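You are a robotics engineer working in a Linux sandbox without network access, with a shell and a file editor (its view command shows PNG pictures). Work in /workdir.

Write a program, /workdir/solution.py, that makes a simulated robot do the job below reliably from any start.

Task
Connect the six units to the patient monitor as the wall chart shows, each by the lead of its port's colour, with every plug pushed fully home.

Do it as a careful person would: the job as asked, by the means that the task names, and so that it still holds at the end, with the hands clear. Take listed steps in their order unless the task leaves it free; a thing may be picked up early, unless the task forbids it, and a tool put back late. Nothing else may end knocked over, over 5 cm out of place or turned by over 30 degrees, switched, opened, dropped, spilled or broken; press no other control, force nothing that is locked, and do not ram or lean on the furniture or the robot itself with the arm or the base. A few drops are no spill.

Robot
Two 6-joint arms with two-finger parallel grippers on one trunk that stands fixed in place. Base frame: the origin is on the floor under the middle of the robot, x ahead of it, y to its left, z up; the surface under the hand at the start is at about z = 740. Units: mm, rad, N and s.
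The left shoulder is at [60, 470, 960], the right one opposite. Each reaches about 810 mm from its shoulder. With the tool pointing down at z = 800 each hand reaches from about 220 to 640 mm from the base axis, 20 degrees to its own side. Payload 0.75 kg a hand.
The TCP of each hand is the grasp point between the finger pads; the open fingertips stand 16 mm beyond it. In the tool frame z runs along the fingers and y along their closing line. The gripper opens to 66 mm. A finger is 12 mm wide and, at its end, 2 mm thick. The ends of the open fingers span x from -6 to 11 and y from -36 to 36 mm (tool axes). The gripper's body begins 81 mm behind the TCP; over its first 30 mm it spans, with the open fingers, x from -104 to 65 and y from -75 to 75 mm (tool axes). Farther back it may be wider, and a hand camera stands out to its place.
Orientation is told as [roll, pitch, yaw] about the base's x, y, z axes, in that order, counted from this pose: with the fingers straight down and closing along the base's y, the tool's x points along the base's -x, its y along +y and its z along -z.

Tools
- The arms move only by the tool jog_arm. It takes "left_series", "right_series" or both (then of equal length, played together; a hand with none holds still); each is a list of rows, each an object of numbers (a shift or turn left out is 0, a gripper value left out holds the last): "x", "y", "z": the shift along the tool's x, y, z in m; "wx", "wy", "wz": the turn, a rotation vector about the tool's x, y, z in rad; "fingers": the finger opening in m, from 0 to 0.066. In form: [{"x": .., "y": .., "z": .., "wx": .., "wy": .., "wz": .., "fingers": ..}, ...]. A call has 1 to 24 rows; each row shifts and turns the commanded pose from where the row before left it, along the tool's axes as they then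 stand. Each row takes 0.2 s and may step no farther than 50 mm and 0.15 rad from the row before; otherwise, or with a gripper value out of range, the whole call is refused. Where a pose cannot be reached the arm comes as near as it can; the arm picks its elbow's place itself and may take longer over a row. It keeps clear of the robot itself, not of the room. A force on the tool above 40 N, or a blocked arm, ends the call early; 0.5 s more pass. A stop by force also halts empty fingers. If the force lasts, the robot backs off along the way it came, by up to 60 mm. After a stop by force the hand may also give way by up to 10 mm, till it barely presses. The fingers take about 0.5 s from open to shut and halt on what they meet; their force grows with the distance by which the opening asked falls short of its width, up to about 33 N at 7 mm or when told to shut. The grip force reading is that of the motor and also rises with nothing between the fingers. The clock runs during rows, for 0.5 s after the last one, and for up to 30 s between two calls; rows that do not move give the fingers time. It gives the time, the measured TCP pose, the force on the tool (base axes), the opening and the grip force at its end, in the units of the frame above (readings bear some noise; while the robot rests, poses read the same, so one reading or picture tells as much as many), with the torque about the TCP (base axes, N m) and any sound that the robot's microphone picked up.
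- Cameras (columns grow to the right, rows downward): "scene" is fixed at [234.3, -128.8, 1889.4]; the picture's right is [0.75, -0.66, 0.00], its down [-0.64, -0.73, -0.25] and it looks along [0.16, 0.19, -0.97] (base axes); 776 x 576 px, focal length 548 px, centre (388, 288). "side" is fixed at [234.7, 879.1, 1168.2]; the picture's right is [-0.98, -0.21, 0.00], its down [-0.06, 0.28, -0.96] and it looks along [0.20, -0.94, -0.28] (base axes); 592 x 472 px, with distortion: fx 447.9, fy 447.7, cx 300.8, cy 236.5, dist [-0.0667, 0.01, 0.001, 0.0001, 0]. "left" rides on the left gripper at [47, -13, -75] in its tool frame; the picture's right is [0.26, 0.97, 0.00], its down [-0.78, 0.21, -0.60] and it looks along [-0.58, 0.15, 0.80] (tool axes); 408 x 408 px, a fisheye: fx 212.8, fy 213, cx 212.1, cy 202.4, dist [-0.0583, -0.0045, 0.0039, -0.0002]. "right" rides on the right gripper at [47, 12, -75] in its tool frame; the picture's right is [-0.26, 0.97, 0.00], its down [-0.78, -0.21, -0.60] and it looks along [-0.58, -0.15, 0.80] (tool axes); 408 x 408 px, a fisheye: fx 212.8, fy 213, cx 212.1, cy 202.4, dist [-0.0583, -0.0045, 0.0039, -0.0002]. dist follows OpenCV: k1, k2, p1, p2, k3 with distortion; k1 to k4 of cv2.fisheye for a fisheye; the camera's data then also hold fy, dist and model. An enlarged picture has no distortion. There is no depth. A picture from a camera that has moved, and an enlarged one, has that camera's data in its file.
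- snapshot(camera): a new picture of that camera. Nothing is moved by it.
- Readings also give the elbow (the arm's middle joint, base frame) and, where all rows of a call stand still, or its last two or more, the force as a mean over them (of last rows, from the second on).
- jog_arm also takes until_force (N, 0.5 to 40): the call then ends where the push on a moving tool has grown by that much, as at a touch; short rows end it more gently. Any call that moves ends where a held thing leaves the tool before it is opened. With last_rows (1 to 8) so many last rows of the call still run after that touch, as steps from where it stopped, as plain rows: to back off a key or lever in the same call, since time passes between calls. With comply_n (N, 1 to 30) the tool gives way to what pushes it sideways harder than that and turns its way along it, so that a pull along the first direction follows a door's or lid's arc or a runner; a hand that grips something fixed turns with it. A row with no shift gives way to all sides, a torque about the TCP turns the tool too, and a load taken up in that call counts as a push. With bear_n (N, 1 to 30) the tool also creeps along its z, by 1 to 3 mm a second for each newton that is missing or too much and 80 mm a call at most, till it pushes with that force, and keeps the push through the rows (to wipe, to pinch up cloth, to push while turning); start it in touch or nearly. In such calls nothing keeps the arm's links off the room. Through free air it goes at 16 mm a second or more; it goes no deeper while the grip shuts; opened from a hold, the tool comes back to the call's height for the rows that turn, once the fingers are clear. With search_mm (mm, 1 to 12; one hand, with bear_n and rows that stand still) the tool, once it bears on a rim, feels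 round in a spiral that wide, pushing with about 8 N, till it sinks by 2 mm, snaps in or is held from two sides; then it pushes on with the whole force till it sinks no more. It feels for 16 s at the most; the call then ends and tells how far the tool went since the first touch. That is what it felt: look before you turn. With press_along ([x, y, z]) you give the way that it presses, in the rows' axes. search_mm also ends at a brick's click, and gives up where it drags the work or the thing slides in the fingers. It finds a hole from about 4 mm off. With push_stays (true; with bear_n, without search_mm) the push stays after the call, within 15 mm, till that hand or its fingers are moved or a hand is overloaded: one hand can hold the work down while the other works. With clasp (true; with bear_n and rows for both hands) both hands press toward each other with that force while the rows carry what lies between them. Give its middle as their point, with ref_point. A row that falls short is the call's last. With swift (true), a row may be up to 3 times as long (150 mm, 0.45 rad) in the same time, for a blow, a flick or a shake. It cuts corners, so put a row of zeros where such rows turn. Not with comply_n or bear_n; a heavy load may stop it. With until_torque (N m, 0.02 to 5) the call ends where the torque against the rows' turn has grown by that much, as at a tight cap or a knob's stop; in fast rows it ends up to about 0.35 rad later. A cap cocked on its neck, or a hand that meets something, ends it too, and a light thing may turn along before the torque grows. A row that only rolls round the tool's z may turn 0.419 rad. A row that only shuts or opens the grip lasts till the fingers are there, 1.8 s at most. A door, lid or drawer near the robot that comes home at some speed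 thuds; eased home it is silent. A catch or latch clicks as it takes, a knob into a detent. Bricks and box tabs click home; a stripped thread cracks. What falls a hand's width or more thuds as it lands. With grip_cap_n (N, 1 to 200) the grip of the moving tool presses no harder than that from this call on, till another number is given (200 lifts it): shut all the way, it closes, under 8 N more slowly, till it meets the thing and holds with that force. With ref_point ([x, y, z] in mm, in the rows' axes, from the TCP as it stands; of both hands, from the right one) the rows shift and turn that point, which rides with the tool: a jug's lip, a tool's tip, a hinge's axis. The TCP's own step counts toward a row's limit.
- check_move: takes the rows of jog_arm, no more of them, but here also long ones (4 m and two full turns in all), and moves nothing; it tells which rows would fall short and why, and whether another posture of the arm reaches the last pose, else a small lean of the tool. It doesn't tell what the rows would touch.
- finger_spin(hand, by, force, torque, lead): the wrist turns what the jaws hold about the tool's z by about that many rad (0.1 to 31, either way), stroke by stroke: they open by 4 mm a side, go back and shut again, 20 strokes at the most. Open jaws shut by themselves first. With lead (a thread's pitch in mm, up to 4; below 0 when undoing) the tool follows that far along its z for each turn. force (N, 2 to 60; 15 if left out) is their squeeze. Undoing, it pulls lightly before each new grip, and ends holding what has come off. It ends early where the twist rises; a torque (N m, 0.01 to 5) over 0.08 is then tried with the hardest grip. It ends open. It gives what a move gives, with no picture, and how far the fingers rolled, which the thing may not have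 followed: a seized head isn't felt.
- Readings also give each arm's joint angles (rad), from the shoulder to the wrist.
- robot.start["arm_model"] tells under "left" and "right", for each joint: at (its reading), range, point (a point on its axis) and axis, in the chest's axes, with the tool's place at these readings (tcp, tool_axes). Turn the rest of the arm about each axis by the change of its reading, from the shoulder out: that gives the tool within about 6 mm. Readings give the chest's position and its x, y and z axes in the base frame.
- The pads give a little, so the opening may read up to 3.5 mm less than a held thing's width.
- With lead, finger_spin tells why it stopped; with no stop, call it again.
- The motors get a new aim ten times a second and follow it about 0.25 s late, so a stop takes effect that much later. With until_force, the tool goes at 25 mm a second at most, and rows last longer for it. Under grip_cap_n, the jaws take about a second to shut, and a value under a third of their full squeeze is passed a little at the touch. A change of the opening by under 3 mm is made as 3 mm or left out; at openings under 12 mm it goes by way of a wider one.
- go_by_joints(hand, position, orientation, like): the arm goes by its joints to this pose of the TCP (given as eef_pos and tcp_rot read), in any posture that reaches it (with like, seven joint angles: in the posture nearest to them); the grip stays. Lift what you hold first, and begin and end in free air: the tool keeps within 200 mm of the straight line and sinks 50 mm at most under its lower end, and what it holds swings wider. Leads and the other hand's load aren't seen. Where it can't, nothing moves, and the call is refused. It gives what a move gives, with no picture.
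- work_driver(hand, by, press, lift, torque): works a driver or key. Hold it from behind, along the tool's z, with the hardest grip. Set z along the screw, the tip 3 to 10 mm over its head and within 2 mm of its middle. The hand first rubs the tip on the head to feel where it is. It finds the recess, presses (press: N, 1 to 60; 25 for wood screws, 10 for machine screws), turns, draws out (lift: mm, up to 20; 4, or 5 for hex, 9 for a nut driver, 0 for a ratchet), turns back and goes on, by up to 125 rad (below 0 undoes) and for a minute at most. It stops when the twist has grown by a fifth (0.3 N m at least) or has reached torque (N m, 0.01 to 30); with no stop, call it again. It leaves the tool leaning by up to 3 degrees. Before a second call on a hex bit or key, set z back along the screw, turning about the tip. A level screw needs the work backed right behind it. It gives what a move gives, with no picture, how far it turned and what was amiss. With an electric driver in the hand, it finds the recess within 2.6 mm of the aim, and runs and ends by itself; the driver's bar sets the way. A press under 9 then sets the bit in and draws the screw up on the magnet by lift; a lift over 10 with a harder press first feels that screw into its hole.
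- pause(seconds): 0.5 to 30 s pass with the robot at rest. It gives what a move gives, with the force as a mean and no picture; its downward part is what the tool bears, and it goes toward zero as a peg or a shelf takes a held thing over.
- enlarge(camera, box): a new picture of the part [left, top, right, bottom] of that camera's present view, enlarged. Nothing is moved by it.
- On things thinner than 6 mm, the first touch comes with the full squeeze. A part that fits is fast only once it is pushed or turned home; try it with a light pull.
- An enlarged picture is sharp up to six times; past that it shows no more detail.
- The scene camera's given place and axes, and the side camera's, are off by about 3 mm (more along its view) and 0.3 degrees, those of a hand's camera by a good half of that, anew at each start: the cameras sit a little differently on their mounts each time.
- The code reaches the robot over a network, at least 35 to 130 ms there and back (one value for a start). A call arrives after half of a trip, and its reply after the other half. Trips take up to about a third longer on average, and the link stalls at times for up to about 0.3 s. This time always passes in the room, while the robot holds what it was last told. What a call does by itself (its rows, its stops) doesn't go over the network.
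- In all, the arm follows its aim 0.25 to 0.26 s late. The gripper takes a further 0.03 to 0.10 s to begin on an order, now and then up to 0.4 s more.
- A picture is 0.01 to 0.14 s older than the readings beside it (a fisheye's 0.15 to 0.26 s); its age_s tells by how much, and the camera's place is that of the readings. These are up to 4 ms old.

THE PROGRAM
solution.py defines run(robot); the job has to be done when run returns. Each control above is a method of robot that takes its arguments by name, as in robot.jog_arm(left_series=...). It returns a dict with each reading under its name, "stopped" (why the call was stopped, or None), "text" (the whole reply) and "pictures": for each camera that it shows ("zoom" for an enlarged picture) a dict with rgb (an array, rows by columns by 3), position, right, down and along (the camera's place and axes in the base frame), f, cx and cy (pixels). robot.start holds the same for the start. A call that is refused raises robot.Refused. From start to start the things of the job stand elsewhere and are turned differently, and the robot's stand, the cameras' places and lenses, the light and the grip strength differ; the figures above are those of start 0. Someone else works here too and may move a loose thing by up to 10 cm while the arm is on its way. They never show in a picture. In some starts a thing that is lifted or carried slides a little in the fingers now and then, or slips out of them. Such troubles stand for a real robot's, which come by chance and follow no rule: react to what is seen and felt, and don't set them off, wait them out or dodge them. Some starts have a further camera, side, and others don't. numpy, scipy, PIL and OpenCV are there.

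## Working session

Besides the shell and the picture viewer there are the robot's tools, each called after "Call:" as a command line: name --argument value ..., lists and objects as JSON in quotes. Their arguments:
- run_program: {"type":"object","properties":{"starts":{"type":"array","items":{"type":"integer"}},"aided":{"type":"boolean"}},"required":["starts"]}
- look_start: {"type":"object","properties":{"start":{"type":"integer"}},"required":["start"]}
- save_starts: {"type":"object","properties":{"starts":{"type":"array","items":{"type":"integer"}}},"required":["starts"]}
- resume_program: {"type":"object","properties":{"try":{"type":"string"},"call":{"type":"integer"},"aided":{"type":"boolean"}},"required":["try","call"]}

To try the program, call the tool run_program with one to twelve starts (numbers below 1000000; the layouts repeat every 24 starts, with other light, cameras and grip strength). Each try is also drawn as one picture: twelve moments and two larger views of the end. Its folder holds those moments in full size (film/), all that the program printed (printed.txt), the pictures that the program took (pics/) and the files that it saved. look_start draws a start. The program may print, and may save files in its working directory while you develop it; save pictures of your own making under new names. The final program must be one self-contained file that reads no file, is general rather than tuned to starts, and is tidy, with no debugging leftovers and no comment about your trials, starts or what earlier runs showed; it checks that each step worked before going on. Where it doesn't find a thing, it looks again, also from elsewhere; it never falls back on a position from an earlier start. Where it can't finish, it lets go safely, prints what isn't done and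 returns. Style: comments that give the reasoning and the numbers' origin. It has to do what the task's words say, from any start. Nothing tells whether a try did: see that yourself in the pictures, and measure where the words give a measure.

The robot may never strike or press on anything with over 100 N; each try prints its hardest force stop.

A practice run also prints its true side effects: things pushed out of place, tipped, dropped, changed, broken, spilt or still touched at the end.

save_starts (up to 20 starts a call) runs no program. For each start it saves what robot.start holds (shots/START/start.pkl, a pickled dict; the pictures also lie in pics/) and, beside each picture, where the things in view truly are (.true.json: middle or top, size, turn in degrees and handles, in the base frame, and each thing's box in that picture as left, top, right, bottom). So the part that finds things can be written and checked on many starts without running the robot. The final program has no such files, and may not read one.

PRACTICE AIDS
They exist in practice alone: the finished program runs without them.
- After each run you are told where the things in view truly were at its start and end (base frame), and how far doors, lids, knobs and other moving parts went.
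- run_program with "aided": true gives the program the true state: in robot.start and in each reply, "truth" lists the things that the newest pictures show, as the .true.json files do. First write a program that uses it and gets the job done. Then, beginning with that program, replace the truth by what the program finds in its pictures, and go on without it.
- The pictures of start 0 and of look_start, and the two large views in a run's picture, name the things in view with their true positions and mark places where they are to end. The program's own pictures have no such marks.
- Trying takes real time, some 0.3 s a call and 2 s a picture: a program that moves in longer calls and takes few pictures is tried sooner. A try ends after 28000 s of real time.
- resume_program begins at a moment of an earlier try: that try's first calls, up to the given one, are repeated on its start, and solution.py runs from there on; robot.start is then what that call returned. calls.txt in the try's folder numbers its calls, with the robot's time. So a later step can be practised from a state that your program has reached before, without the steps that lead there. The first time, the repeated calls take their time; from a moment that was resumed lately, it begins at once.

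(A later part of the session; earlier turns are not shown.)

View /workdir/v/a.png

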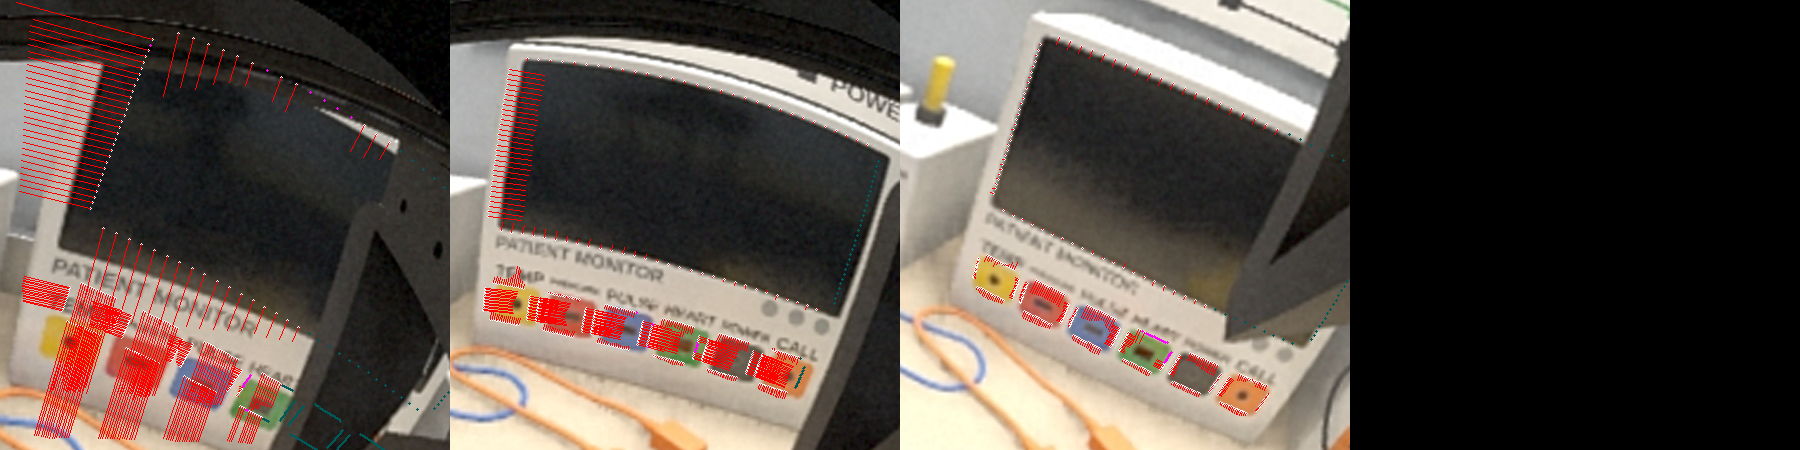

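```bash
cd /workdir && ls && wc -l src/*.py && cat src/m1_geom.py
```

```text
an.py
arm.py
ba.py
base.py
build.py
dbg.py
expbase.py
mont.py
old
pics
plot.py
runs
shots
show.py
solution.py
src
start0
t1.py
v
vis.py
  168 src/m1_geom.py
  301 src/m2_vision.py
  155 src/m3_arm.py
  130 src/m4_room.py
  754 total
import itertools

import cv2
import numpy as np
from scipy.spatial import ConvexHull
from scipy.spatial.transform import Rotation

# ---------------------------------------------------------------- the things
# Sizes are in mm, measured in calibrated pictures. A device's frame lies on its face at the middle of its
# port (of the row of ports, for the monitor), x into the device, z up. A plug's frame lies in the middle of
# its body, x towards the tip.
TABLE = 740.
PORT_HEIGHT = 40.
PLATE = (30., 26.)                  # the coloured plate round each port
ROW = {'yellow': 90., 'red': 54., 'blue': 18., 'green': -18., 'black': -54., 'orange': -90.}  # plates on the monitor
COLOURS = tuple(ROW)
BODY = np.array([14., 9., 7.])      # half sizes of a plug's body
RELIEF = 12.                        # the cone between body and cable
TIP = {'yellow': 30., 'red': 9., 'blue': 9., 'green': 13., 'black': 9.5, 'orange': 30.}


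# ---------------------------------------------------------------- poses
def frame(R=np.eye(3), t=(0, 0, 0)):
    T = np.eye(4)
    T[:3, :3], T[:3, 3] = R, t
    return T


def turn(v):
    return cv2.Rodrigues(np.array(v, float))[0]


def turn_of(R):
    return Rotation.from_matrix(R).as_rotvec()


def inv(T):
    return frame(T[:3, :3].T, -T[:3, :3].T @ T[:3, 3])


def apply(T, P):
    return np.asarray(P, float) @ T[:3, :3].T + T[:3, 3]


def norm(v):
    return np.linalg.norm(v, axis=-1)


def unit(v):
    return v / (norm(v)[..., None] + 1e-12)


def wrap(a):
    return (a + np.pi) % (2 * np.pi) - np.pi


def nudge(T, d):
    """T shifted by d[:3] and turned by d[3:], in its own axes."""
    return T @ frame(turn(d[3:]), d[:3])


def offset(A, B):
    """The nudge that takes A to B."""
    D = inv(A) @ B
    return np.r_[D[:3, 3], turn_of(D[:3, :3])]


def adjoint(T):
    """Rewrites a small nudge of the frame T as one of the frame that T is given in."""
    R = T[:3, :3]
    return np.block([[R, np.cross(T[:3, 3], R.T).T], [np.zeros((3, 3)), R]])


def between(A, B, s):
    return nudge(A, s * offset(A, B))


def shifted(T, d):
    return frame(T[:3, :3], T[:3, 3] + d)


def along(T, x, y=0., z=0.):
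    return T @ frame(t=[x, y, z])


def upright(p, yaw):
    return frame(turn([0, 0, yaw]), p)


def yaw_of(T):
    return np.arctan2(T[1, 0], T[0, 0])


def spread(*sigma):
    return np.diag(np.square(sigma))


# ---------------------------------------------------------------- the arms' geometry
# Link lengths, joint senses and ranges are those of robot.start["arm_model"].
DOWN = np.diag([-1., 1., -1.])
SHOULDER = {'left': np.array([60., 470., 960.]), 'right': np.array([60., -470., 960.])}
SENSE = {'left': np.array([-1., 1., 1., -1., 1., -1.]), 'right': np.ones(6)}
UPPER, FORE, HAND = np.array([59.55, 0., 300.]), 300., 199.75
LOW = np.array([-3.05, -1.81, .04, -3.05, -1.83, -3.05])
HIGH = np.array([3.05, 1.22, 3.10, 3.05, 2.19, 3.05])


def about(axis, angle):
    """Turns about a coordinate axis, for an array of angles."""
    i, j = (axis + 1) % 3, (axis + 2) % 3
    R = np.zeros(np.shape(angle) + (3, 3))
    R[..., axis, axis] = 1
    R[..., i, i] = R[..., j, j] = np.cos(angle)
    R[..., j, i] = np.sin(angle)
    R[..., i, j] = -R[..., j, i]
    return R


def links(hand, q):
    """For joint angles q[..., 6]: a point on each joint's axis, these axes, the tool's axes and the TCP."""
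    upper = about(2, q[..., 0]) @ about(1, q[..., 1])
    fore = upper @ about(1, q[..., 2]) @ about(2, q[..., 3])
    R = fore @ about(1, q[..., 4]) @ about(2, q[..., 5])
    elbow = SHOULDER[hand] + upper @ UPPER
    wrist = elbow + FORE * fore[..., 2]
    zero = 0 * elbow
    points = np.stack([zero + SHOULDER[hand]] * 2 + [elbow] + [wrist] * 3, -2)
    axes = np.stack([zero + [0, 0, 1], upper[..., 1], upper[..., 1], fore[..., 2], fore[..., 1], R[..., 2]], -2)
    return points, axes, R, wrist + HAND * R[..., 2]


def forward(hand, q):
    return frame(*links(hand, q)[2:])


def jacobian(hand, q):
    """The tool's nudge for each radian of each joint."""
    points, axes, R, tcp = links(hand, q)
    return np.vstack([R.T @ np.cross(axes, tcp - points).T, R.T @ axes.T])


def postures(hand, T):
    """The two elbow-up postures (wrist bent either way) that put the tool at T."""
    w = T[:3, 3] - HAND * T[:3, 2] - SHOULDER[hand]
    upper, lean = norm(UPPER), np.arctan2(UPPER[0], UPPER[2])
    c = (w @ w - upper ** 2 - FORE ** 2) / (2 * upper * FORE)
    if abs(c) > .995:
        return []
    bend, waist = np.arccos(c), np.arctan2(w[1], w[0])
    shoulder = np.arctan2(np.hypot(w[0], w[1]), w[2]) - np.arctan2(FORE * np.sin(bend), upper + FORE * c) - lean
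    M = (about(2, waist) @ about(1, shoulder + bend + lean)).T @ T[:3, :3]
    wrist = np.arccos(np.clip(M[2, 2], -1, 1))
    return [np.array([waist, shoulder, bend + lean, np.arctan2(s * M[1, 2], s * M[0, 2]), s * wrist,
                      np.arctan2(s * M[2, 1], -s * M[2, 0])]) for s in (1, -1)]


def nearest(hand, T, q):
    return min((q + wrap(s - q) for s in postures(hand, T)), key=lambda s: np.abs(s - q).sum(), default=None)


def weight_torque(hand, q):
    """N m that gravity puts on each joint, from rough masses (kg) of upper arm, forearm and hand."""
    points, axes, R, tcp = links(hand, q)
    torque = np.zeros(6)
    for mass, place, joints in ((.8, .3 * points[1] + .7 * points[2], 2), (.75, .47 * points[2] + .53 * points[3], 3),
                                (1., tcp - 110 * R[:, 2] - 10 * R[:, 0], 6)):
        torque[:joints] += (np.cross(place - points, [0, 0, -9.81e-3 * mass]) * axes).sum(1)[:joints]
    return torque
```

```bash
cd /workdir && cat src/m2_vision.py
```

```text
from m1_geom import *

# ---------------------------------------------------------------- pictures
# A finger as two convex pieces in the tool frame, y counted outward from its pad.
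FINGER = (np.array([[0, 0, 15], [10, 0, 15.5], [0, 2, 15], [10, 2, 15.5], [-21, 6, -54], [20, 5.5, -37],
                    [23, 20, -38], [-15, 20, -54], [20, 7, -60]]),
          np.array([[x, y, z] for y in (6.5, 34)
                    for x, z in ((20, -37), (28, -43), (32, -54), (28, -81), (-20, -81), (-20, -56))]))
FINGER_PLANES = [ConvexHull(piece).equations for piece in FINGER]
# Hue of each lead in degrees, and how far light and camera may shift it.
HUE = {'red': (4, 11), 'orange': (24, 10), 'yellow': (49, 12), 'green': (130, 35), 'blue': (218, 22)}


def camera_pose(picture):
    axes = np.c_[picture['right'], picture['down'], picture['along']]
    return frame(Rotation.from_matrix(axes).as_matrix(), picture['position'])


class View:
    """A hand camera's picture, placed by the arm's joints and calibration rather than by the given pose."""

    def __init__(self, picture, arm):
        self.arm, self.readings, self.opening = arm, arm.readings.copy(), arm.opening
        self.rgb = picture['rgb'].astype(np.float32)
        self.size = np.array(self.rgb.shape[1::-1])
        self.f = np.array([picture['f'], picture.get('fy', picture['f'])])
        self.c = np.array([picture['cx'], picture['cy']])
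        self.k = picture['dist'] if picture.get('model') == 'fisheye' else None
        self.masks = {}
        self.place()

    def place(self):
        self.tool = forward(self.arm.hand, self.readings + self.arm.offsets)
        self.pose = self.tool @ self.arm.mount
        self.eye = self.pose[:3, 3]

    def bend(self, angle):
        return np.polyval([*self.k[::-1], 1], np.minimum(angle, 1.4) ** 2)

    def project(self, P):
        X = (P - self.eye) @ self.pose[:3, :3]
        if self.k is None:
            return X[..., :2] / np.maximum(X[..., 2:], 1e-3) * self.f + self.c
        angle = np.arctan2(norm(X[..., :2]), X[..., 2])
        return unit(X[..., :2]) * (angle * self.bend(angle))[..., None] * self.f + self.c

    def rays(self, uv):
        m = (uv - self.c) / self.f
        z = np.ones_like(m[..., :1])
        if self.k is not None:
            angle = radius = norm(m)[..., None]
            for _ in range(6):
                angle = radius / self.bend(angle)
            m, z = unit(m) * np.sin(angle), np.cos(angle)
        return unit(np.concatenate([m, z], -1)) @ self.pose[:3, :3].T

    def on_level(self, uv, z):
        d = self.rays(uv)
        return self.eye + d * (z - self.eye[2]) / np.minimum(d[..., 2:], -1e-3)

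    def inside(self, uv, margin=0):
        """Within the picture and within the lens's circle, which ends 1 rad off the axis."""
        radius = norm((uv - self.c) / self.f)
        return ((uv >= margin) & (uv <= self.size - 1 - margin)).all(-1) & (radius < (1.5 if self.k is None else .93))

    def behind_fingers(self, uv, margin=2.5):
        d = self.rays(uv) @ self.tool[:3, :3]
        hit = np.zeros(d.shape[:-1], bool)
        for side, planes in itertools.product((-1, 1), FINGER_PLANES):
            eye = self.arm.mount[:3, 3] * [1, side, 1] - [0, self.opening / 2, 0]
            rate = (d * [1, side, 1]) @ planes[:, :3].T
            t = (margin - planes[:, :3] @ eye - planes[:, 3]) / np.where(np.abs(rate) < 1e-9, 1e-9, rate)
            hit |= np.where(rate < 0, t, 0).max(-1) < np.where(rate > 0, t, 1e9).min(-1)
        return hit

    def sample(self, uv, image):
        flat = np.clip(uv, -9, 9999).astype(np.float32).reshape(-1, uv.shape[-2], 2)
        values = np.concatenate([cv2.remap(image, part, None, cv2.INTER_LINEAR, borderMode=cv2.BORDER_REPLICATE)
                                 for part in np.array_split(flat, len(flat) // 30000 + 1)])
        return values.reshape(uv.shape[:-1] + image.shape[2:])

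    def mask(self, colour):
        """How much each pixel looks like the colour, 0 to 1."""
        if colour not in self.masks:
            self.masks[colour] = likeness(self.rgb, colour)
        return self.masks[colour]


def ramp(x, low, high):
    return np.clip((x - low) / (high - low), 0, 1)


def likeness(rgb, colour):
    hsv = cv2.cvtColor(np.ascontiguousarray(rgb, np.float32).reshape(-1, 1, 3), cv2.COLOR_RGB2HSV).reshape(rgb.shape)
    hue, width = HUE[colour]
    off = np.abs((hsv[..., 0] - hue + 180) % 360 - 180) / width
    saturation = hsv[..., 1] * hsv[..., 2] / (hsv[..., 2] + 12)  # grain makes dark pixels look saturated
    least = .38 if colour in ('orange', 'yellow') else .25       # the table is a pale tint of these two
    return ramp(off, 1.3, .7) * ramp(saturation, least, least + .18)


def pale(rgb):
    return ramp(np.ptp(rgb, axis=-1) / (rgb.max(-1) + 10), .35, .25)


def darker(a, b):
    return ramp(np.log((b.mean(-1) + 8) / (a.mean(-1) + 8)), 0, .45)


def dark_edge(inner, outer):
    return darker(inner, outer) * pale(outer)


def plate_edge(colour):
    if colour == 'black':
        return dark_edge
    return lambda inner, outer: (ramp(likeness(inner, colour) - likeness(outer, colour), 0, 1) * pale(outer)
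                                 * (outer.mean(-1) > inner.min(-1)))


def plug_edge(colour):
    if colour == 'black':
        return lambda inner, outer: darker(inner, outer) * pale(inner) * (inner.mean(-1) < 110)
    return lambda inner, outer: ramp(likeness(inner, colour) - likeness(outer, colour), 0, 1)


# ---------------------------------------------------------------- outlines
# An outline is an array of edge points, each with its place, its direction and the way out of the thing.
def stretch(a, b, out, n):
    a, b = np.array(a, float), np.array(b, float)
    s = (np.arange(n)[:, None] + .5) / n
    return np.hstack([a + s * (b - a), np.tile(unit(b - a), (n, 1)), np.tile(out, (n, 1))])


def rectangle(y, z, width, height, corner, n=16):
    a, b = width / 2, height / 2
    return np.vstack([stretch([0, y - a + corner, z + s * b], [0, y + a - corner, z + s * b], [0, 0, s], n)
                      for s in (-1, 1)] +
                     [stretch([0, y + s * a, z - b + corner], [0, y + s * a, z + b - corner], [0, s, 0], n)
                      for s in (-1, 1)])


def crosses_box(eye, P, centre, half):
    """How far along the sight lines from eye (0) through P (1) they enter a box; inf where they miss it."""
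    d = P - eye
    d = np.where(np.abs(d) < 1e-9, 1e-9, d)
    a, b = (np.subtract(centre, half) - eye) / d, (np.add(centre, half) - eye) / d
    enter, leave = np.minimum(a, b).max(-1), np.maximum(a, b).min(-1)
    return np.where((enter < leave) & (leave > 0), enter, np.inf)


def body_outline(eye, rounding=2., step=.8):
    """The silhouette of a plug's body. Its glossy faces mirror the background where they are seen at under
    9 degrees, so edges of such faces are left out."""
    parts, inner, e = [], BODY - rounding, np.eye(3)
    for i, sj, sk, side in itertools.product(range(3), (-1, 1), (-1, 1), (-1, 1)):
        j, k = (i + 1) % 3, (i + 2) % 3
        middle = sj * inner[j] * e[j] + sk * inner[k] * e[k]
        v = (eye - middle) * (1 - e[i])
        c = min(rounding / norm(v), 1)
        n = c * unit(v) + side * np.sqrt(1 - c * c) * np.cross(e[i], unit(v))
        facing = max(sj * (eye - middle)[j], sk * (eye - middle)[k]) - rounding
        if n[j] * sj > 0 and n[k] * sk > 0 and facing > np.sin(np.radians(9)) * norm(eye - middle):
            parts.append(stretch(middle + rounding * n - inner[i] * e[i], middle + rounding * n + inner[i] * e[i],
                                 n, int(2 * inner[i] / step)))
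    return np.vstack(parts + [np.zeros((0, 9))])


def relief_outline(eye, wide=4.5, narrow=2.8):
    v = eye * [0, 1, 1]
    c = (wide + (wide - narrow) / RELIEF * (eye[0] + BODY[0])) / norm(v)
    if abs(c) >= 1:
        return np.zeros((0, 9))
    normals = [c * unit(v) + s * np.sqrt(1 - c * c) * np.cross([1, 0, 0], unit(v)) for s in (-1, 1)]
    return np.vstack([stretch(wide * n - [BODY[0], 0, 0], narrow * n - [BODY[0] + RELIEF, 0, 0], n, 14)
                      for n in normals])


def plug_model(colour):
    def parts(eye):
        body, relief = body_outline(eye), relief_outline(eye)
        body = body[crosses_box(eye, body[:, :3], [-22, 0, 0], [8, 3.8, 3.8]) == np.inf]
        relief = relief[crosses_box(eye, relief[:, :3], [0, 0, 0], BODY + .3) == np.inf]
        return [(np.vstack([body, relief]), plug_edge(colour))]
    return parts


def device_model(name):
    """A unit shows its plate; the monitor six plates with round corners, and its screen above them."""
    if name == 'monitor':
        parts = [(rectangle(y, 0, *PLATE, 4.5), plate_edge(colour)) for colour, y in ROW.items()]
        parts.append((rectangle(0, 104.2, 216, 111.8, 6, 30), dark_edge))
    else:
        parts = [(rectangle(0, 0, *PLATE, 1.5, 24), plate_edge(name))]
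    return lambda eye: parts


def find_edges(view, T, outline, score, reach):
    """Looks up to reach pixels across an outline for the best edge; gives it to a fraction of a pixel."""
    P = apply(T, outline[:, :3])
    uv = view.project(P)
    tangent = unit(view.project(P + .1 * outline[:, 3:6] @ T[:3, :3].T) - uv)
    normal = tangent[:, ::-1] * [1, -1]
    normal *= np.sign(((view.project(P + .1 * outline[:, 6:] @ T[:3, :3].T) - uv) * normal).sum(1))[:, None]
    gap = 3  # pixels from an edge to where its blur has ended
    s = np.arange(-reach - gap, reach + gap + 1)
    at = uv[:, None] + s[:, None] * normal[:, None]
    rgb = sum(view.sample(at + k * tangent[:, None], view.rgb) for k in (-1.5, 0, 1.5)) / 3
    inner, outer = rgb[:, :-2 * gap], rgb[:, 2 * gap:]
    good = score(inner, outer) * view.inside(at[:, gap:-gap], gap)
    steep = norm(rgb[:, gap + 1:1 - gap] - rgb[:, gap - 1:-gap - 1]) / (norm(outer - inner) + 5)
    best = (good * np.minimum(steep, 1) * np.exp(-.5 * (s[gap:-gap] / reach) ** 2)).argmax(1)
    i = np.arange(len(outline))
    window = rgb[i[:, None], best[:, None] + np.arange(2 * gap + 1)]
    contrast = window[:, :1] - window[:, -1:]
    covered = ((window - window[:, -1:]) * contrast).sum(-1) / ((contrast ** 2).sum(-1) + 1e-6)
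    where = s[best] + np.clip(covered, -.2, 1.2).sum(1) - .5
    return uv + where[:, None] * normal, normal, (good[i, best] > .3) & (steep[i, best] > .25)


class Fit:
    """A thing's pose from its edges in one view, starting from the belief (T, cov).

    info and pull hold what the picture alone says: the cost of a nudge d is d.info.d / 2 - pull.d.
    share is the part of the edge points in sight that were found where the pose puts them.
    """

    def __init__(self, view, T, cov, model, hidden=None):
        self.view, self.pose, self.hits, self.share = view, T, 0, 0.
        self.info, self.pull = np.zeros((6, 6)), np.zeros(6)
        prior, reach, rounds = np.linalg.inv(cov), None, 0
        while rounds < 2:
            parts = [part for part in model(apply(inv(self.pose), view.eye)) if len(part[0])]
            if not parts:
                return
            P = np.vstack([outline[:, :3] for outline, _ in parts])
            uv = view.project(apply(self.pose, P))
            seen = view.inside(uv, 3) & ~view.behind_fingers(uv)
            if hidden:
                seen &= ~hidden(view, apply(self.pose, P))
            if seen.sum() < 8:
                return
            if reach is None:
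                J = self.slopes(P[seen])[1]
                reach = np.clip(2 * np.median(np.sqrt(np.einsum('nai,ij,naj->n', J, cov, J))), 3, 45)
            found = [find_edges(view, self.pose, outline, score, round(reach)) for outline, score in parts]
            edges, normals, good = (np.concatenate(column) for column in zip(*found))
            good &= seen
            scale = max(.6, reach / 5)
            for _ in range(4):
                at, J = self.slopes(P[good])
                miss, J = ((at - edges[good]) * normals[good]).sum(1), np.einsum('na,nai->ni', normals[good], J)
                weights = .36 / (scale ** 2 + miss ** 2)  # a point counts as good to a pixel; far ones fade out
                self.info, self.pull = J.T * weights @ J, -J.T * weights @ miss
                step = np.linalg.solve(self.info + prior, self.pull - prior @ offset(T, self.pose))
                self.pose, self.pull = nudge(self.pose, step), self.pull - self.info @ step
            rounds += reach <= 3
            reach = max(3, .6 * reach)
        self.hits = int((np.abs(miss) < max(1., .25 * view.f[0] / norm(view.eye - T[:3, 3]))).sum())
        self.share = self.hits / seen.sum()
        self.debug = (P, edges, normals, good, seen)

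    def slopes(self, P):
        at = [self.view.project(apply(nudge(self.pose, d), P)) for d in np.vstack([np.zeros(6), 1e-4 * np.eye(6)])]
        return at[0], np.stack([(a - at[0]) / 1e-4 for a in at[1:]], -1)

    def evidence(self):
        """info and pull, weakened by what the calibration leaves open of the camera's own place."""
        blur = np.linalg.inv(np.eye(6) + self.info @ camera_doubt(self.view, self.pose))
        return blur @ self.info, blur @ self.pull


def camera_doubt(view, T):
    """The calibrated tool pose is good to 0.5 mm and 0.12 degrees: the same doubt for a thing at T."""
    A = adjoint(inv(T) @ view.tool)
    return A @ spread(.5, .5, .5, .002, .002, .002) @ A.T


def find_row(view, height):
    """The monitor's rough pose from the row of plates, even where the camera is degrees off; or None."""
    spots = {}
    for colour in HUE:
        mask = (view.mask(colour) > .5).astype(np.uint8)
        outlines = cv2.findContours(mask, cv2.RETR_EXTERNAL, cv2.CHAIN_APPROX_SIMPLE)[0]
        cv2.drawContours(mask, [o for o in outlines if cv2.contourArea(o) > .6 * cv2.contourArea(cv2.convexHull(o))],
                         -1, 1, -1)
        count, _, stats, centres = cv2.connectedComponentsWithStats(cv2.erode(mask, np.ones((4, 4))))
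        if count > 1:
            spots[colour] = view.on_level(centres[1:][np.argsort(-stats[1:, 4])[:12]], height)
    best, pose = 3., None  # four plates in line are needed
    for a, b in itertools.combinations(spots, 2):
        for p, q in itertools.product(spots[a], spots[b]):
            step = (p - q) / (ROW[a] - ROW[b])
            scale = norm(step)
            if .6 < scale < 1.6 and step[1] > .6 * scale:
                centre = p - ROW[a] * step
                score = sum(max(0, 1 - (norm(spots[c] - centre - ROW[c] * step).min() / (10 * scale)) ** 2)
                            for c in spots)
                if score > best:
                    best, pose = score, upright(view.eye + (centre - view.eye) / scale, np.arctan2(-step[0], step[1]))
    return pose
```

```bash
cd /workdir && cat src/m3_arm.py src/m4_room.py
```

```text
from m2_vision import *

# ---------------------------------------------------------------- driving an arm
# The joints are springs with friction. Fitted to command minus reading over many postures: the sag for each
# N m of weight, and the play that friction adds either way (a fixed part, and one for each N m), all in rad.
SAG = np.array([0, 2.2, 2., 12, 5, 0]) / 1e3
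PLAY = np.array([2., 3.5, 4.5, 3, 3.5, 3.7]) / 1e3
PLAY_PER_TORQUE = np.array([0, 1.25, 1.2, 0, 0, 0]) / 1e3


class Trouble(Exception):
    """A step did not work; the job goes on by another way."""


class Arm:
    """One arm. q and pose are true values: the readings plus the joints' zero errors (offsets)."""

    def __init__(self, robot, hand):
        self.robot, self.hand, self.side = robot, hand, np.sign(SHOULDER[hand][1])
        self.offsets = np.zeros(6)
        self.read(robot.start)
        self.given_mount = self.mount = inv(self.pose) @ camera_pose(robot.start['pictures'][hand])
        self.lens = robot.start['pictures'][hand]
        self.aim = self.readings.copy()  # the command, as joint readings
        self.slack = np.zeros(6)         # where each joint stands within its play
        self.held = None                 # the pose of a held plug in the tool frame

    @property
    def q(self):
        return self.readings + self.offsets

    @property
    def pose(self):
        return forward(self.hand, self.q)

    def read(self, reply):
        """The pose reading is finer than the joint readings, which only settle the wrist's posture."""
        h = self.hand
        pose = frame(Rotation.from_euler('xyz', reply[h + '_tcp_rot']).as_matrix() @ DOWN, reply[h + '_eef_pos'])
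        q = np.array(reply[h + '_joint angles'])[[0, 1, 3, 4, 5, 6]] * SENSE[h]
        scale = np.array([1, 1, 1, 300, 300, 300])
        J = jacobian(h, q) * scale[:, None]
        self.readings = q + np.linalg.solve(J.T @ J + 900 * np.eye(6), J.T @ (scale * offset(forward(h, q), pose)))
        self.opening = reply[h + '_grip_width']
        self.force = np.array(reply.get(h + '_mean force', reply[h + '_ft_force']), float)
        self.reply = reply

    def give(self, q):
        torque = weight_torque(self.hand, q)
        return -SAG * torque, .9 * (PLAY + PLAY_PER_TORQUE * np.abs(torque))

    def send(self, aims, rest=1, fingers=None, **options):
        """Runs through joint commands as rows, then rests. A stop by force raises Trouble."""
        aims = list(aims) + [aims[-1] if len(aims) else self.aim] * rest
        while aims:
            # A call that ends with a straight wrist lets its two roll joints wander, so none is cut there.
            count = len(aims) if len(aims) <= 24 else max(range(16, 25), key=lambda n: min(abs(aims[n - 1][4]), .3))
            rows = []
            for aim in aims[:count]:
                step = offset(forward(self.hand, self.aim), forward(self.hand, aim)) / [1e3, 1e3, 1e3, 1, 1, 1]
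                rows.append(dict(zip(('x', 'y', 'z', 'wx', 'wy', 'wz'), step.round(7).tolist())))
                play = self.give(aim)[1]
                self.slack, self.aim = np.clip(self.slack + aim - self.aim, -play, play), aim
            if fingers is not None:
                rows[0]['fingers'] = fingers / 1e3
            self.read(self.robot.jog_arm(**{self.hand + '_series': rows}, **options))
            short = any('out of reach' in key for key in self.reply)
            if self.reply['stopped'] or short or np.abs(self.aim - self.readings).max() > .6:
                self.aim, self.slack = self.readings.copy(), np.zeros(6)
                raise Trouble(f'the {self.hand} arm was stopped: {self.reply["stopped"] or "out of reach"}')
            aims = aims[count:]

    def steps(self, aims, stride):
        """The joint path through aims, cut into rows of at most stride mm and 0.13 rad."""
        path = [self.aim]
        for aim in aims:
            start = path[-1]
            for n in itertools.count(int(np.abs(aim - start).max() / .2) + 1):
                qs = np.linspace(start, aim, n + 1)
                R, tcp = links(self.hand, qs)[2:]
                if norm(np.diff(tcp, axis=0)).max() < stride and norm(np.diff(R, axis=0)).max() < .1:
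                    break
            path += list(qs[1:])
        return path[1:]

    def swing(self, route, stride=44, **options):
        """Goes through free air by straight stretches in joint space."""
        aims, last = [], self.q
        for q in route:
            sag, play = self.give(q)
            aims.append(q - self.offsets + sag + play * np.clip((q - last) / .02, -1, 1))
            last = q
        self.send(self.steps(aims, stride), **options)

    def line(self, T):
        """Postures along the straight line from here to T."""
        d = offset(self.pose, T)
        n = int(max(norm(d[:3]) / 15, norm(d[3:]) / .08)) + 1
        path = [self.q]
        for i in range(n):
            path.append(nearest(self.hand, between(self.pose, T, (i + 1) / n), path[-1]))
            if path[-1] is None or not self.within(path[-1], .02):
                raise Trouble(f'the {self.hand} arm cannot follow a line')
        return path[1:]

    def glide(self, T, stride=16, **options):
        """Goes straight to T. The command keeps its present lead over the arm, and takes up the play of each
        joint that has to turn back, so that the tool does not drift sideways while that joint sticks."""
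        aims, last, slack = [], self.q, self.slack
        lead = self.aim - self.q - self.give(self.q)[0] - slack
        for q in self.line(T):
            sag, play = self.give(q)
            slack = slack + (play * np.sign(q - last) - slack) * ramp(np.abs(q - last), .0004, .0008)
            aims.append(q + lead + sag + slack)
            last = q
        self.send(self.steps(aims, stride), **options)

    def settle(self, T, within=.7, tries=3):
        for _ in range(tries):
            if norm(self.pose[:3, 3] - T[:3, 3]) < within and norm(offset(self.pose, T)[3:]) < .02:
                break
            self.glide(T)

    def grip(self, opening):
        self.send([], rest=4, fingers=opening)

    def jump(self, q):
        """Goes to a posture in free air by an absolute command, after which the command is known exactly."""
        aim = q - self.offsets
        T = forward(self.hand, aim)
        like = np.insert(aim * SENSE[self.hand], 2, 0)
        angles = Rotation.from_matrix(T[:3, :3] @ DOWN).as_euler('xyz')
        before = self.readings
        self.read(self.robot.go_by_joints(hand=self.hand, position=T[:3, 3].tolist(), orientation=angles.tolist(),
                                          like=like.tolist()))
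        self.aim, self.slack = aim, self.give(q)[1] * np.sign(aim - before)

    def within(self, q, margin=.1):
        readings = q - self.offsets
        return ((readings > LOW + margin) & (readings < HIGH - margin)).all(-1) & (np.abs(q[..., 4]) < 1.85)

    def postures(self, T):
        options = (wrap(q - self.offsets) + self.offsets for q in postures(self.hand, T))
        return [q for q in options if self.within(q)]

    def view(self, point=None, radius=40):
        """The whole fisheye picture, or an enlarged one of radius mm round a point."""
        if point is None:
            return View(self.robot.snapshot(camera=self.hand)['pictures'][self.hand], self)
        lens = View(self.lens, self)
        width = int(lens.size.min())
        half = int(np.clip(lens.f[0] * np.arctan2(radius, norm(point - lens.eye)), width / 12, width / 3))
        u, v = np.clip(lens.project(point), half, width - half).astype(int).tolist()
        reply = self.robot.enlarge(camera=self.hand, box=[u - half, v - half, u + half, v + half])
        return View(reply['pictures']['zoom'], self)
from m3_arm import *

# ---------------------------------------------------------------- keeping clear
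def box(T, low, high, margin):
    """An obstacle: the box from low to high in the frame T, to be cleared by margin."""
    low, high = np.array(low, float), np.array(high, float)
    return inv(along(T, *(low + high) / 2)), (high - low) / 2, margin


def shell(low, high, spacing=24):
    """Points on the faces of a box."""
    grid = np.array(list(itertools.product(*(np.linspace(a, b, int((b - a) / spacing) + 2) for a, b in zip(low, high)))))
    return grid[(np.isclose(grid, low) | np.isclose(grid, high)).any(1)]


# The hand in the tool frame, from side views of it: sections through a finger (z, the two ends in x, thickness),
# and the finger rail, the motor, the camera, and the housing that stands out on the other side.
FINGER_SECTIONS = np.array([[16, 0, 10, 2], [0, -5, 13, 7], [-18, -11, 17, 13], [-37, -17, 23, 20], [-54, -25, 33, 35],
                            [-80, -25, 27, 42]], float)
HAND_POINTS = np.vstack([shell([-25, -58, -100], [25, 58, -62]), shell([-32, -35, -150], [32, 35, -100]),
                         shell([44, -25, -90], [68, 25, -70]),
                         [[x, y, z] for y in (-22, 0, 22) for x, z in ((-102, -96), (-111, -117), (-75, -138), (-66, -112),
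                                                                      (-84, -104), (-93, -128), (-48, -120))]])
ARM_RADIUS = 36.


def hand_points(opening):
    z = np.r_[16:-37:-9, -45, -54, -67, -80]
    near, far, thick = (np.interp(-z, -FINGER_SECTIONS[:, 0], column) for column in FINGER_SECTIONS[:, 1:].T)
    fingers = [np.c_[x, side * (opening / 2 + y), z] for x in (near, far) for y in (0 * thick, thick) for side in (-1, 1)]
    return np.vstack(fingers + [HAND_POINTS])


def clearance(arm, qs, boxes, opening, held=None):
    """For each posture, how many mm the arm (and a held plug's points) keeps beyond the margins of the boxes."""
    joints, _, R, tcp = links(arm.hand, np.atleast_2d(qs))
    local = hand_points(opening) if held is None else np.vstack([hand_points(opening), held])
    hand = local @ R.transpose(0, 2, 1) + tcp[:, None]
    elbow, wrist = joints[:, 2:3], joints[:, 3:4]
    limbs = np.hstack([elbow + np.linspace(0, 1, 8)[:, None] * (wrist - elbow), wrist + 35 * R[:, None, :, 2]])
    points = np.hstack([hand, limbs])
    radii = np.r_[np.zeros(len(local)), np.full(limbs.shape[1], ARM_RADIUS)]
    # The hand must also stay off its own upper arm.
    upper = elbow - SHOULDER[arm.hand]
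    lever = hand - SHOULDER[arm.hand]
    share = np.clip((lever * upper).sum(-1) / (UPPER @ UPPER), 0, 1)
    least = norm(lever - share[..., None] * upper).min(1) - 75
    middle = (points.min((0, 1)) + points.max((0, 1))) / 2
    extent = np.ptp(points, axis=(0, 1)) / 2 + ARM_RADIUS
    for into, half, margin in boxes:
        if (np.abs(apply(into, middle)) - np.abs(into[:3, :3]) @ extent - half).max() < margin + 30:
            beyond = np.abs(apply(into, points)) - half
            distance = norm(np.maximum(beyond, 0)) + np.minimum(beyond.max(-1), 0)
            least = np.minimum(least, (distance - radii).min(1) - margin)
    return np.minimum(least, 30)


def plan(start, goal, free, rng, tries=150):
    """A joint path from start to goal whose postures all pass free(); None if none is found.

    Two random trees grow towards each other (RRT-connect); the path is then straightened.
    """
    def open_way(a, b):
        qs = np.linspace(a, b, int(norm((b - a) * [3, 3, 3, 1, 1.5, 1]) / .07) + 2)[1:]
        return free(qs[::-4]).all() and free(qs).all()

    if open_way(start, goal):
        return [goal]
    trees = [[start]], [[goal]]
    for i in range(tries):
        grown, other = trees[i % 2], trees[1 - i % 2]
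        # Raising the arm is what mostly helps, so the samples lean that way.
        aim = start + rng.uniform(-.1, 1.1) * (goal - start) + rng.normal([0, -.3, -.05, 0, 0, 0], [.2, .25, .25, .4, .4, .4])
        branch = min(grown, key=lambda path: norm(path[-1] - aim))
        aim = branch[-1] + (aim - branch[-1]) * min(1, rng.uniform(.2, 1.5) / norm(aim - branch[-1]))
        if not open_way(branch[-1], aim):
            continue
        grown.append(branch + [aim])
        for rest in sorted(other, key=lambda path: norm(path[-1] - aim))[:2]:
            if open_way(aim, rest[-1]):
                path = (grown[-1] + rest[::-1])[::-1 if i % 2 else 1]
                route, at = [], 0
                while at < len(path) - 1:
                    at = next(k for k in range(len(path) - 1, at, -1) if k == at + 1 or open_way(path[at], path[k]))
                    route.append(path[at])
                return route
    return None


# ---------------------------------------------------------------- calibration
class Calibration:
    """Finds the joints' zero errors, the cameras' mounts, the table's height and the devices' places together.

    The readings are degrees off, but by constant errors of the joints. Every sighting of an upright device
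    whose port lies at a known height constrains these errors, and a least-squares fit over all sightings
    leaves about 0.5 mm.
    """
    # Doubt before any sighting: waist, shoulder, elbow and the three wrist joints, then the camera's mount.
    ARM_DOUBT = np.array([.03, .012, .012, .08, .05, .08, 2.5, 2.5, 2.5, .004, .004, .004])

    def __init__(self, arms):
        self.arms, self.sightings, self.devices, self.table = arms, [], {}, TABLE

    def add(self, name, fit):
        self.sightings.append((name, fit.view, inv(fit.view.pose) @ fit.pose, *fit.evidence()))
        self.devices.setdefault(name, fit.pose)
        names = list(self.devices)
        first = 12 * len(self.arms)
        prior = np.r_[np.tile(self.ARM_DOUBT, len(self.arms)), 2., np.tile([300, 300, 1], len(names))] ** -2.
        for _ in range(4):
            for key, T in self.devices.items():
                self.devices[key] = upright([*T[:2, 3], self.table + PORT_HEIGHT], yaw_of(T))
            known = np.concatenate([np.r_[arm.offsets, offset(arm.given_mount, arm.mount)] for arm in self.arms])
            H, g = np.diag(prior), -prior * np.r_[known, self.table - TABLE, np.zeros(3 * len(names))]
            for key, view, seen, info, pull in self.sightings:
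                view.place()
                T, a, d = self.devices[key], 12 * self.arms.index(view.arm), first + 1 + 3 * names.index(key)
                J = np.zeros((6, len(prior)))
                J[:, a:a + 6] = -adjoint(inv(T) @ view.tool) @ jacobian(view.arm.hand, view.readings + view.arm.offsets)
                J[:, a + 6:a + 12] = -adjoint(inv(T) @ view.pose)
                J[2, first] = J[0, d] = J[1, d + 1] = J[5, d + 2] = 1
                miss = offset(seen, inv(view.pose) @ T)
                H, g = H + J.T @ info @ J, g + J.T @ (pull - info @ miss)
            step = np.linalg.solve(H, g)
            for arm, change in zip(self.arms, step[:first].reshape(-1, 12)):
                arm.offsets, arm.mount = arm.offsets + change[:6], nudge(arm.mount, change[6:])
            self.table += step[first]
            for key, (x, y, yaw) in zip(names, step[first + 1:].reshape(-1, 3)):
                self.devices[key] = nudge(self.devices[key], np.array([x, y, step[first], 0, 0, yaw]))
        self.cov = np.linalg.inv(H)
```

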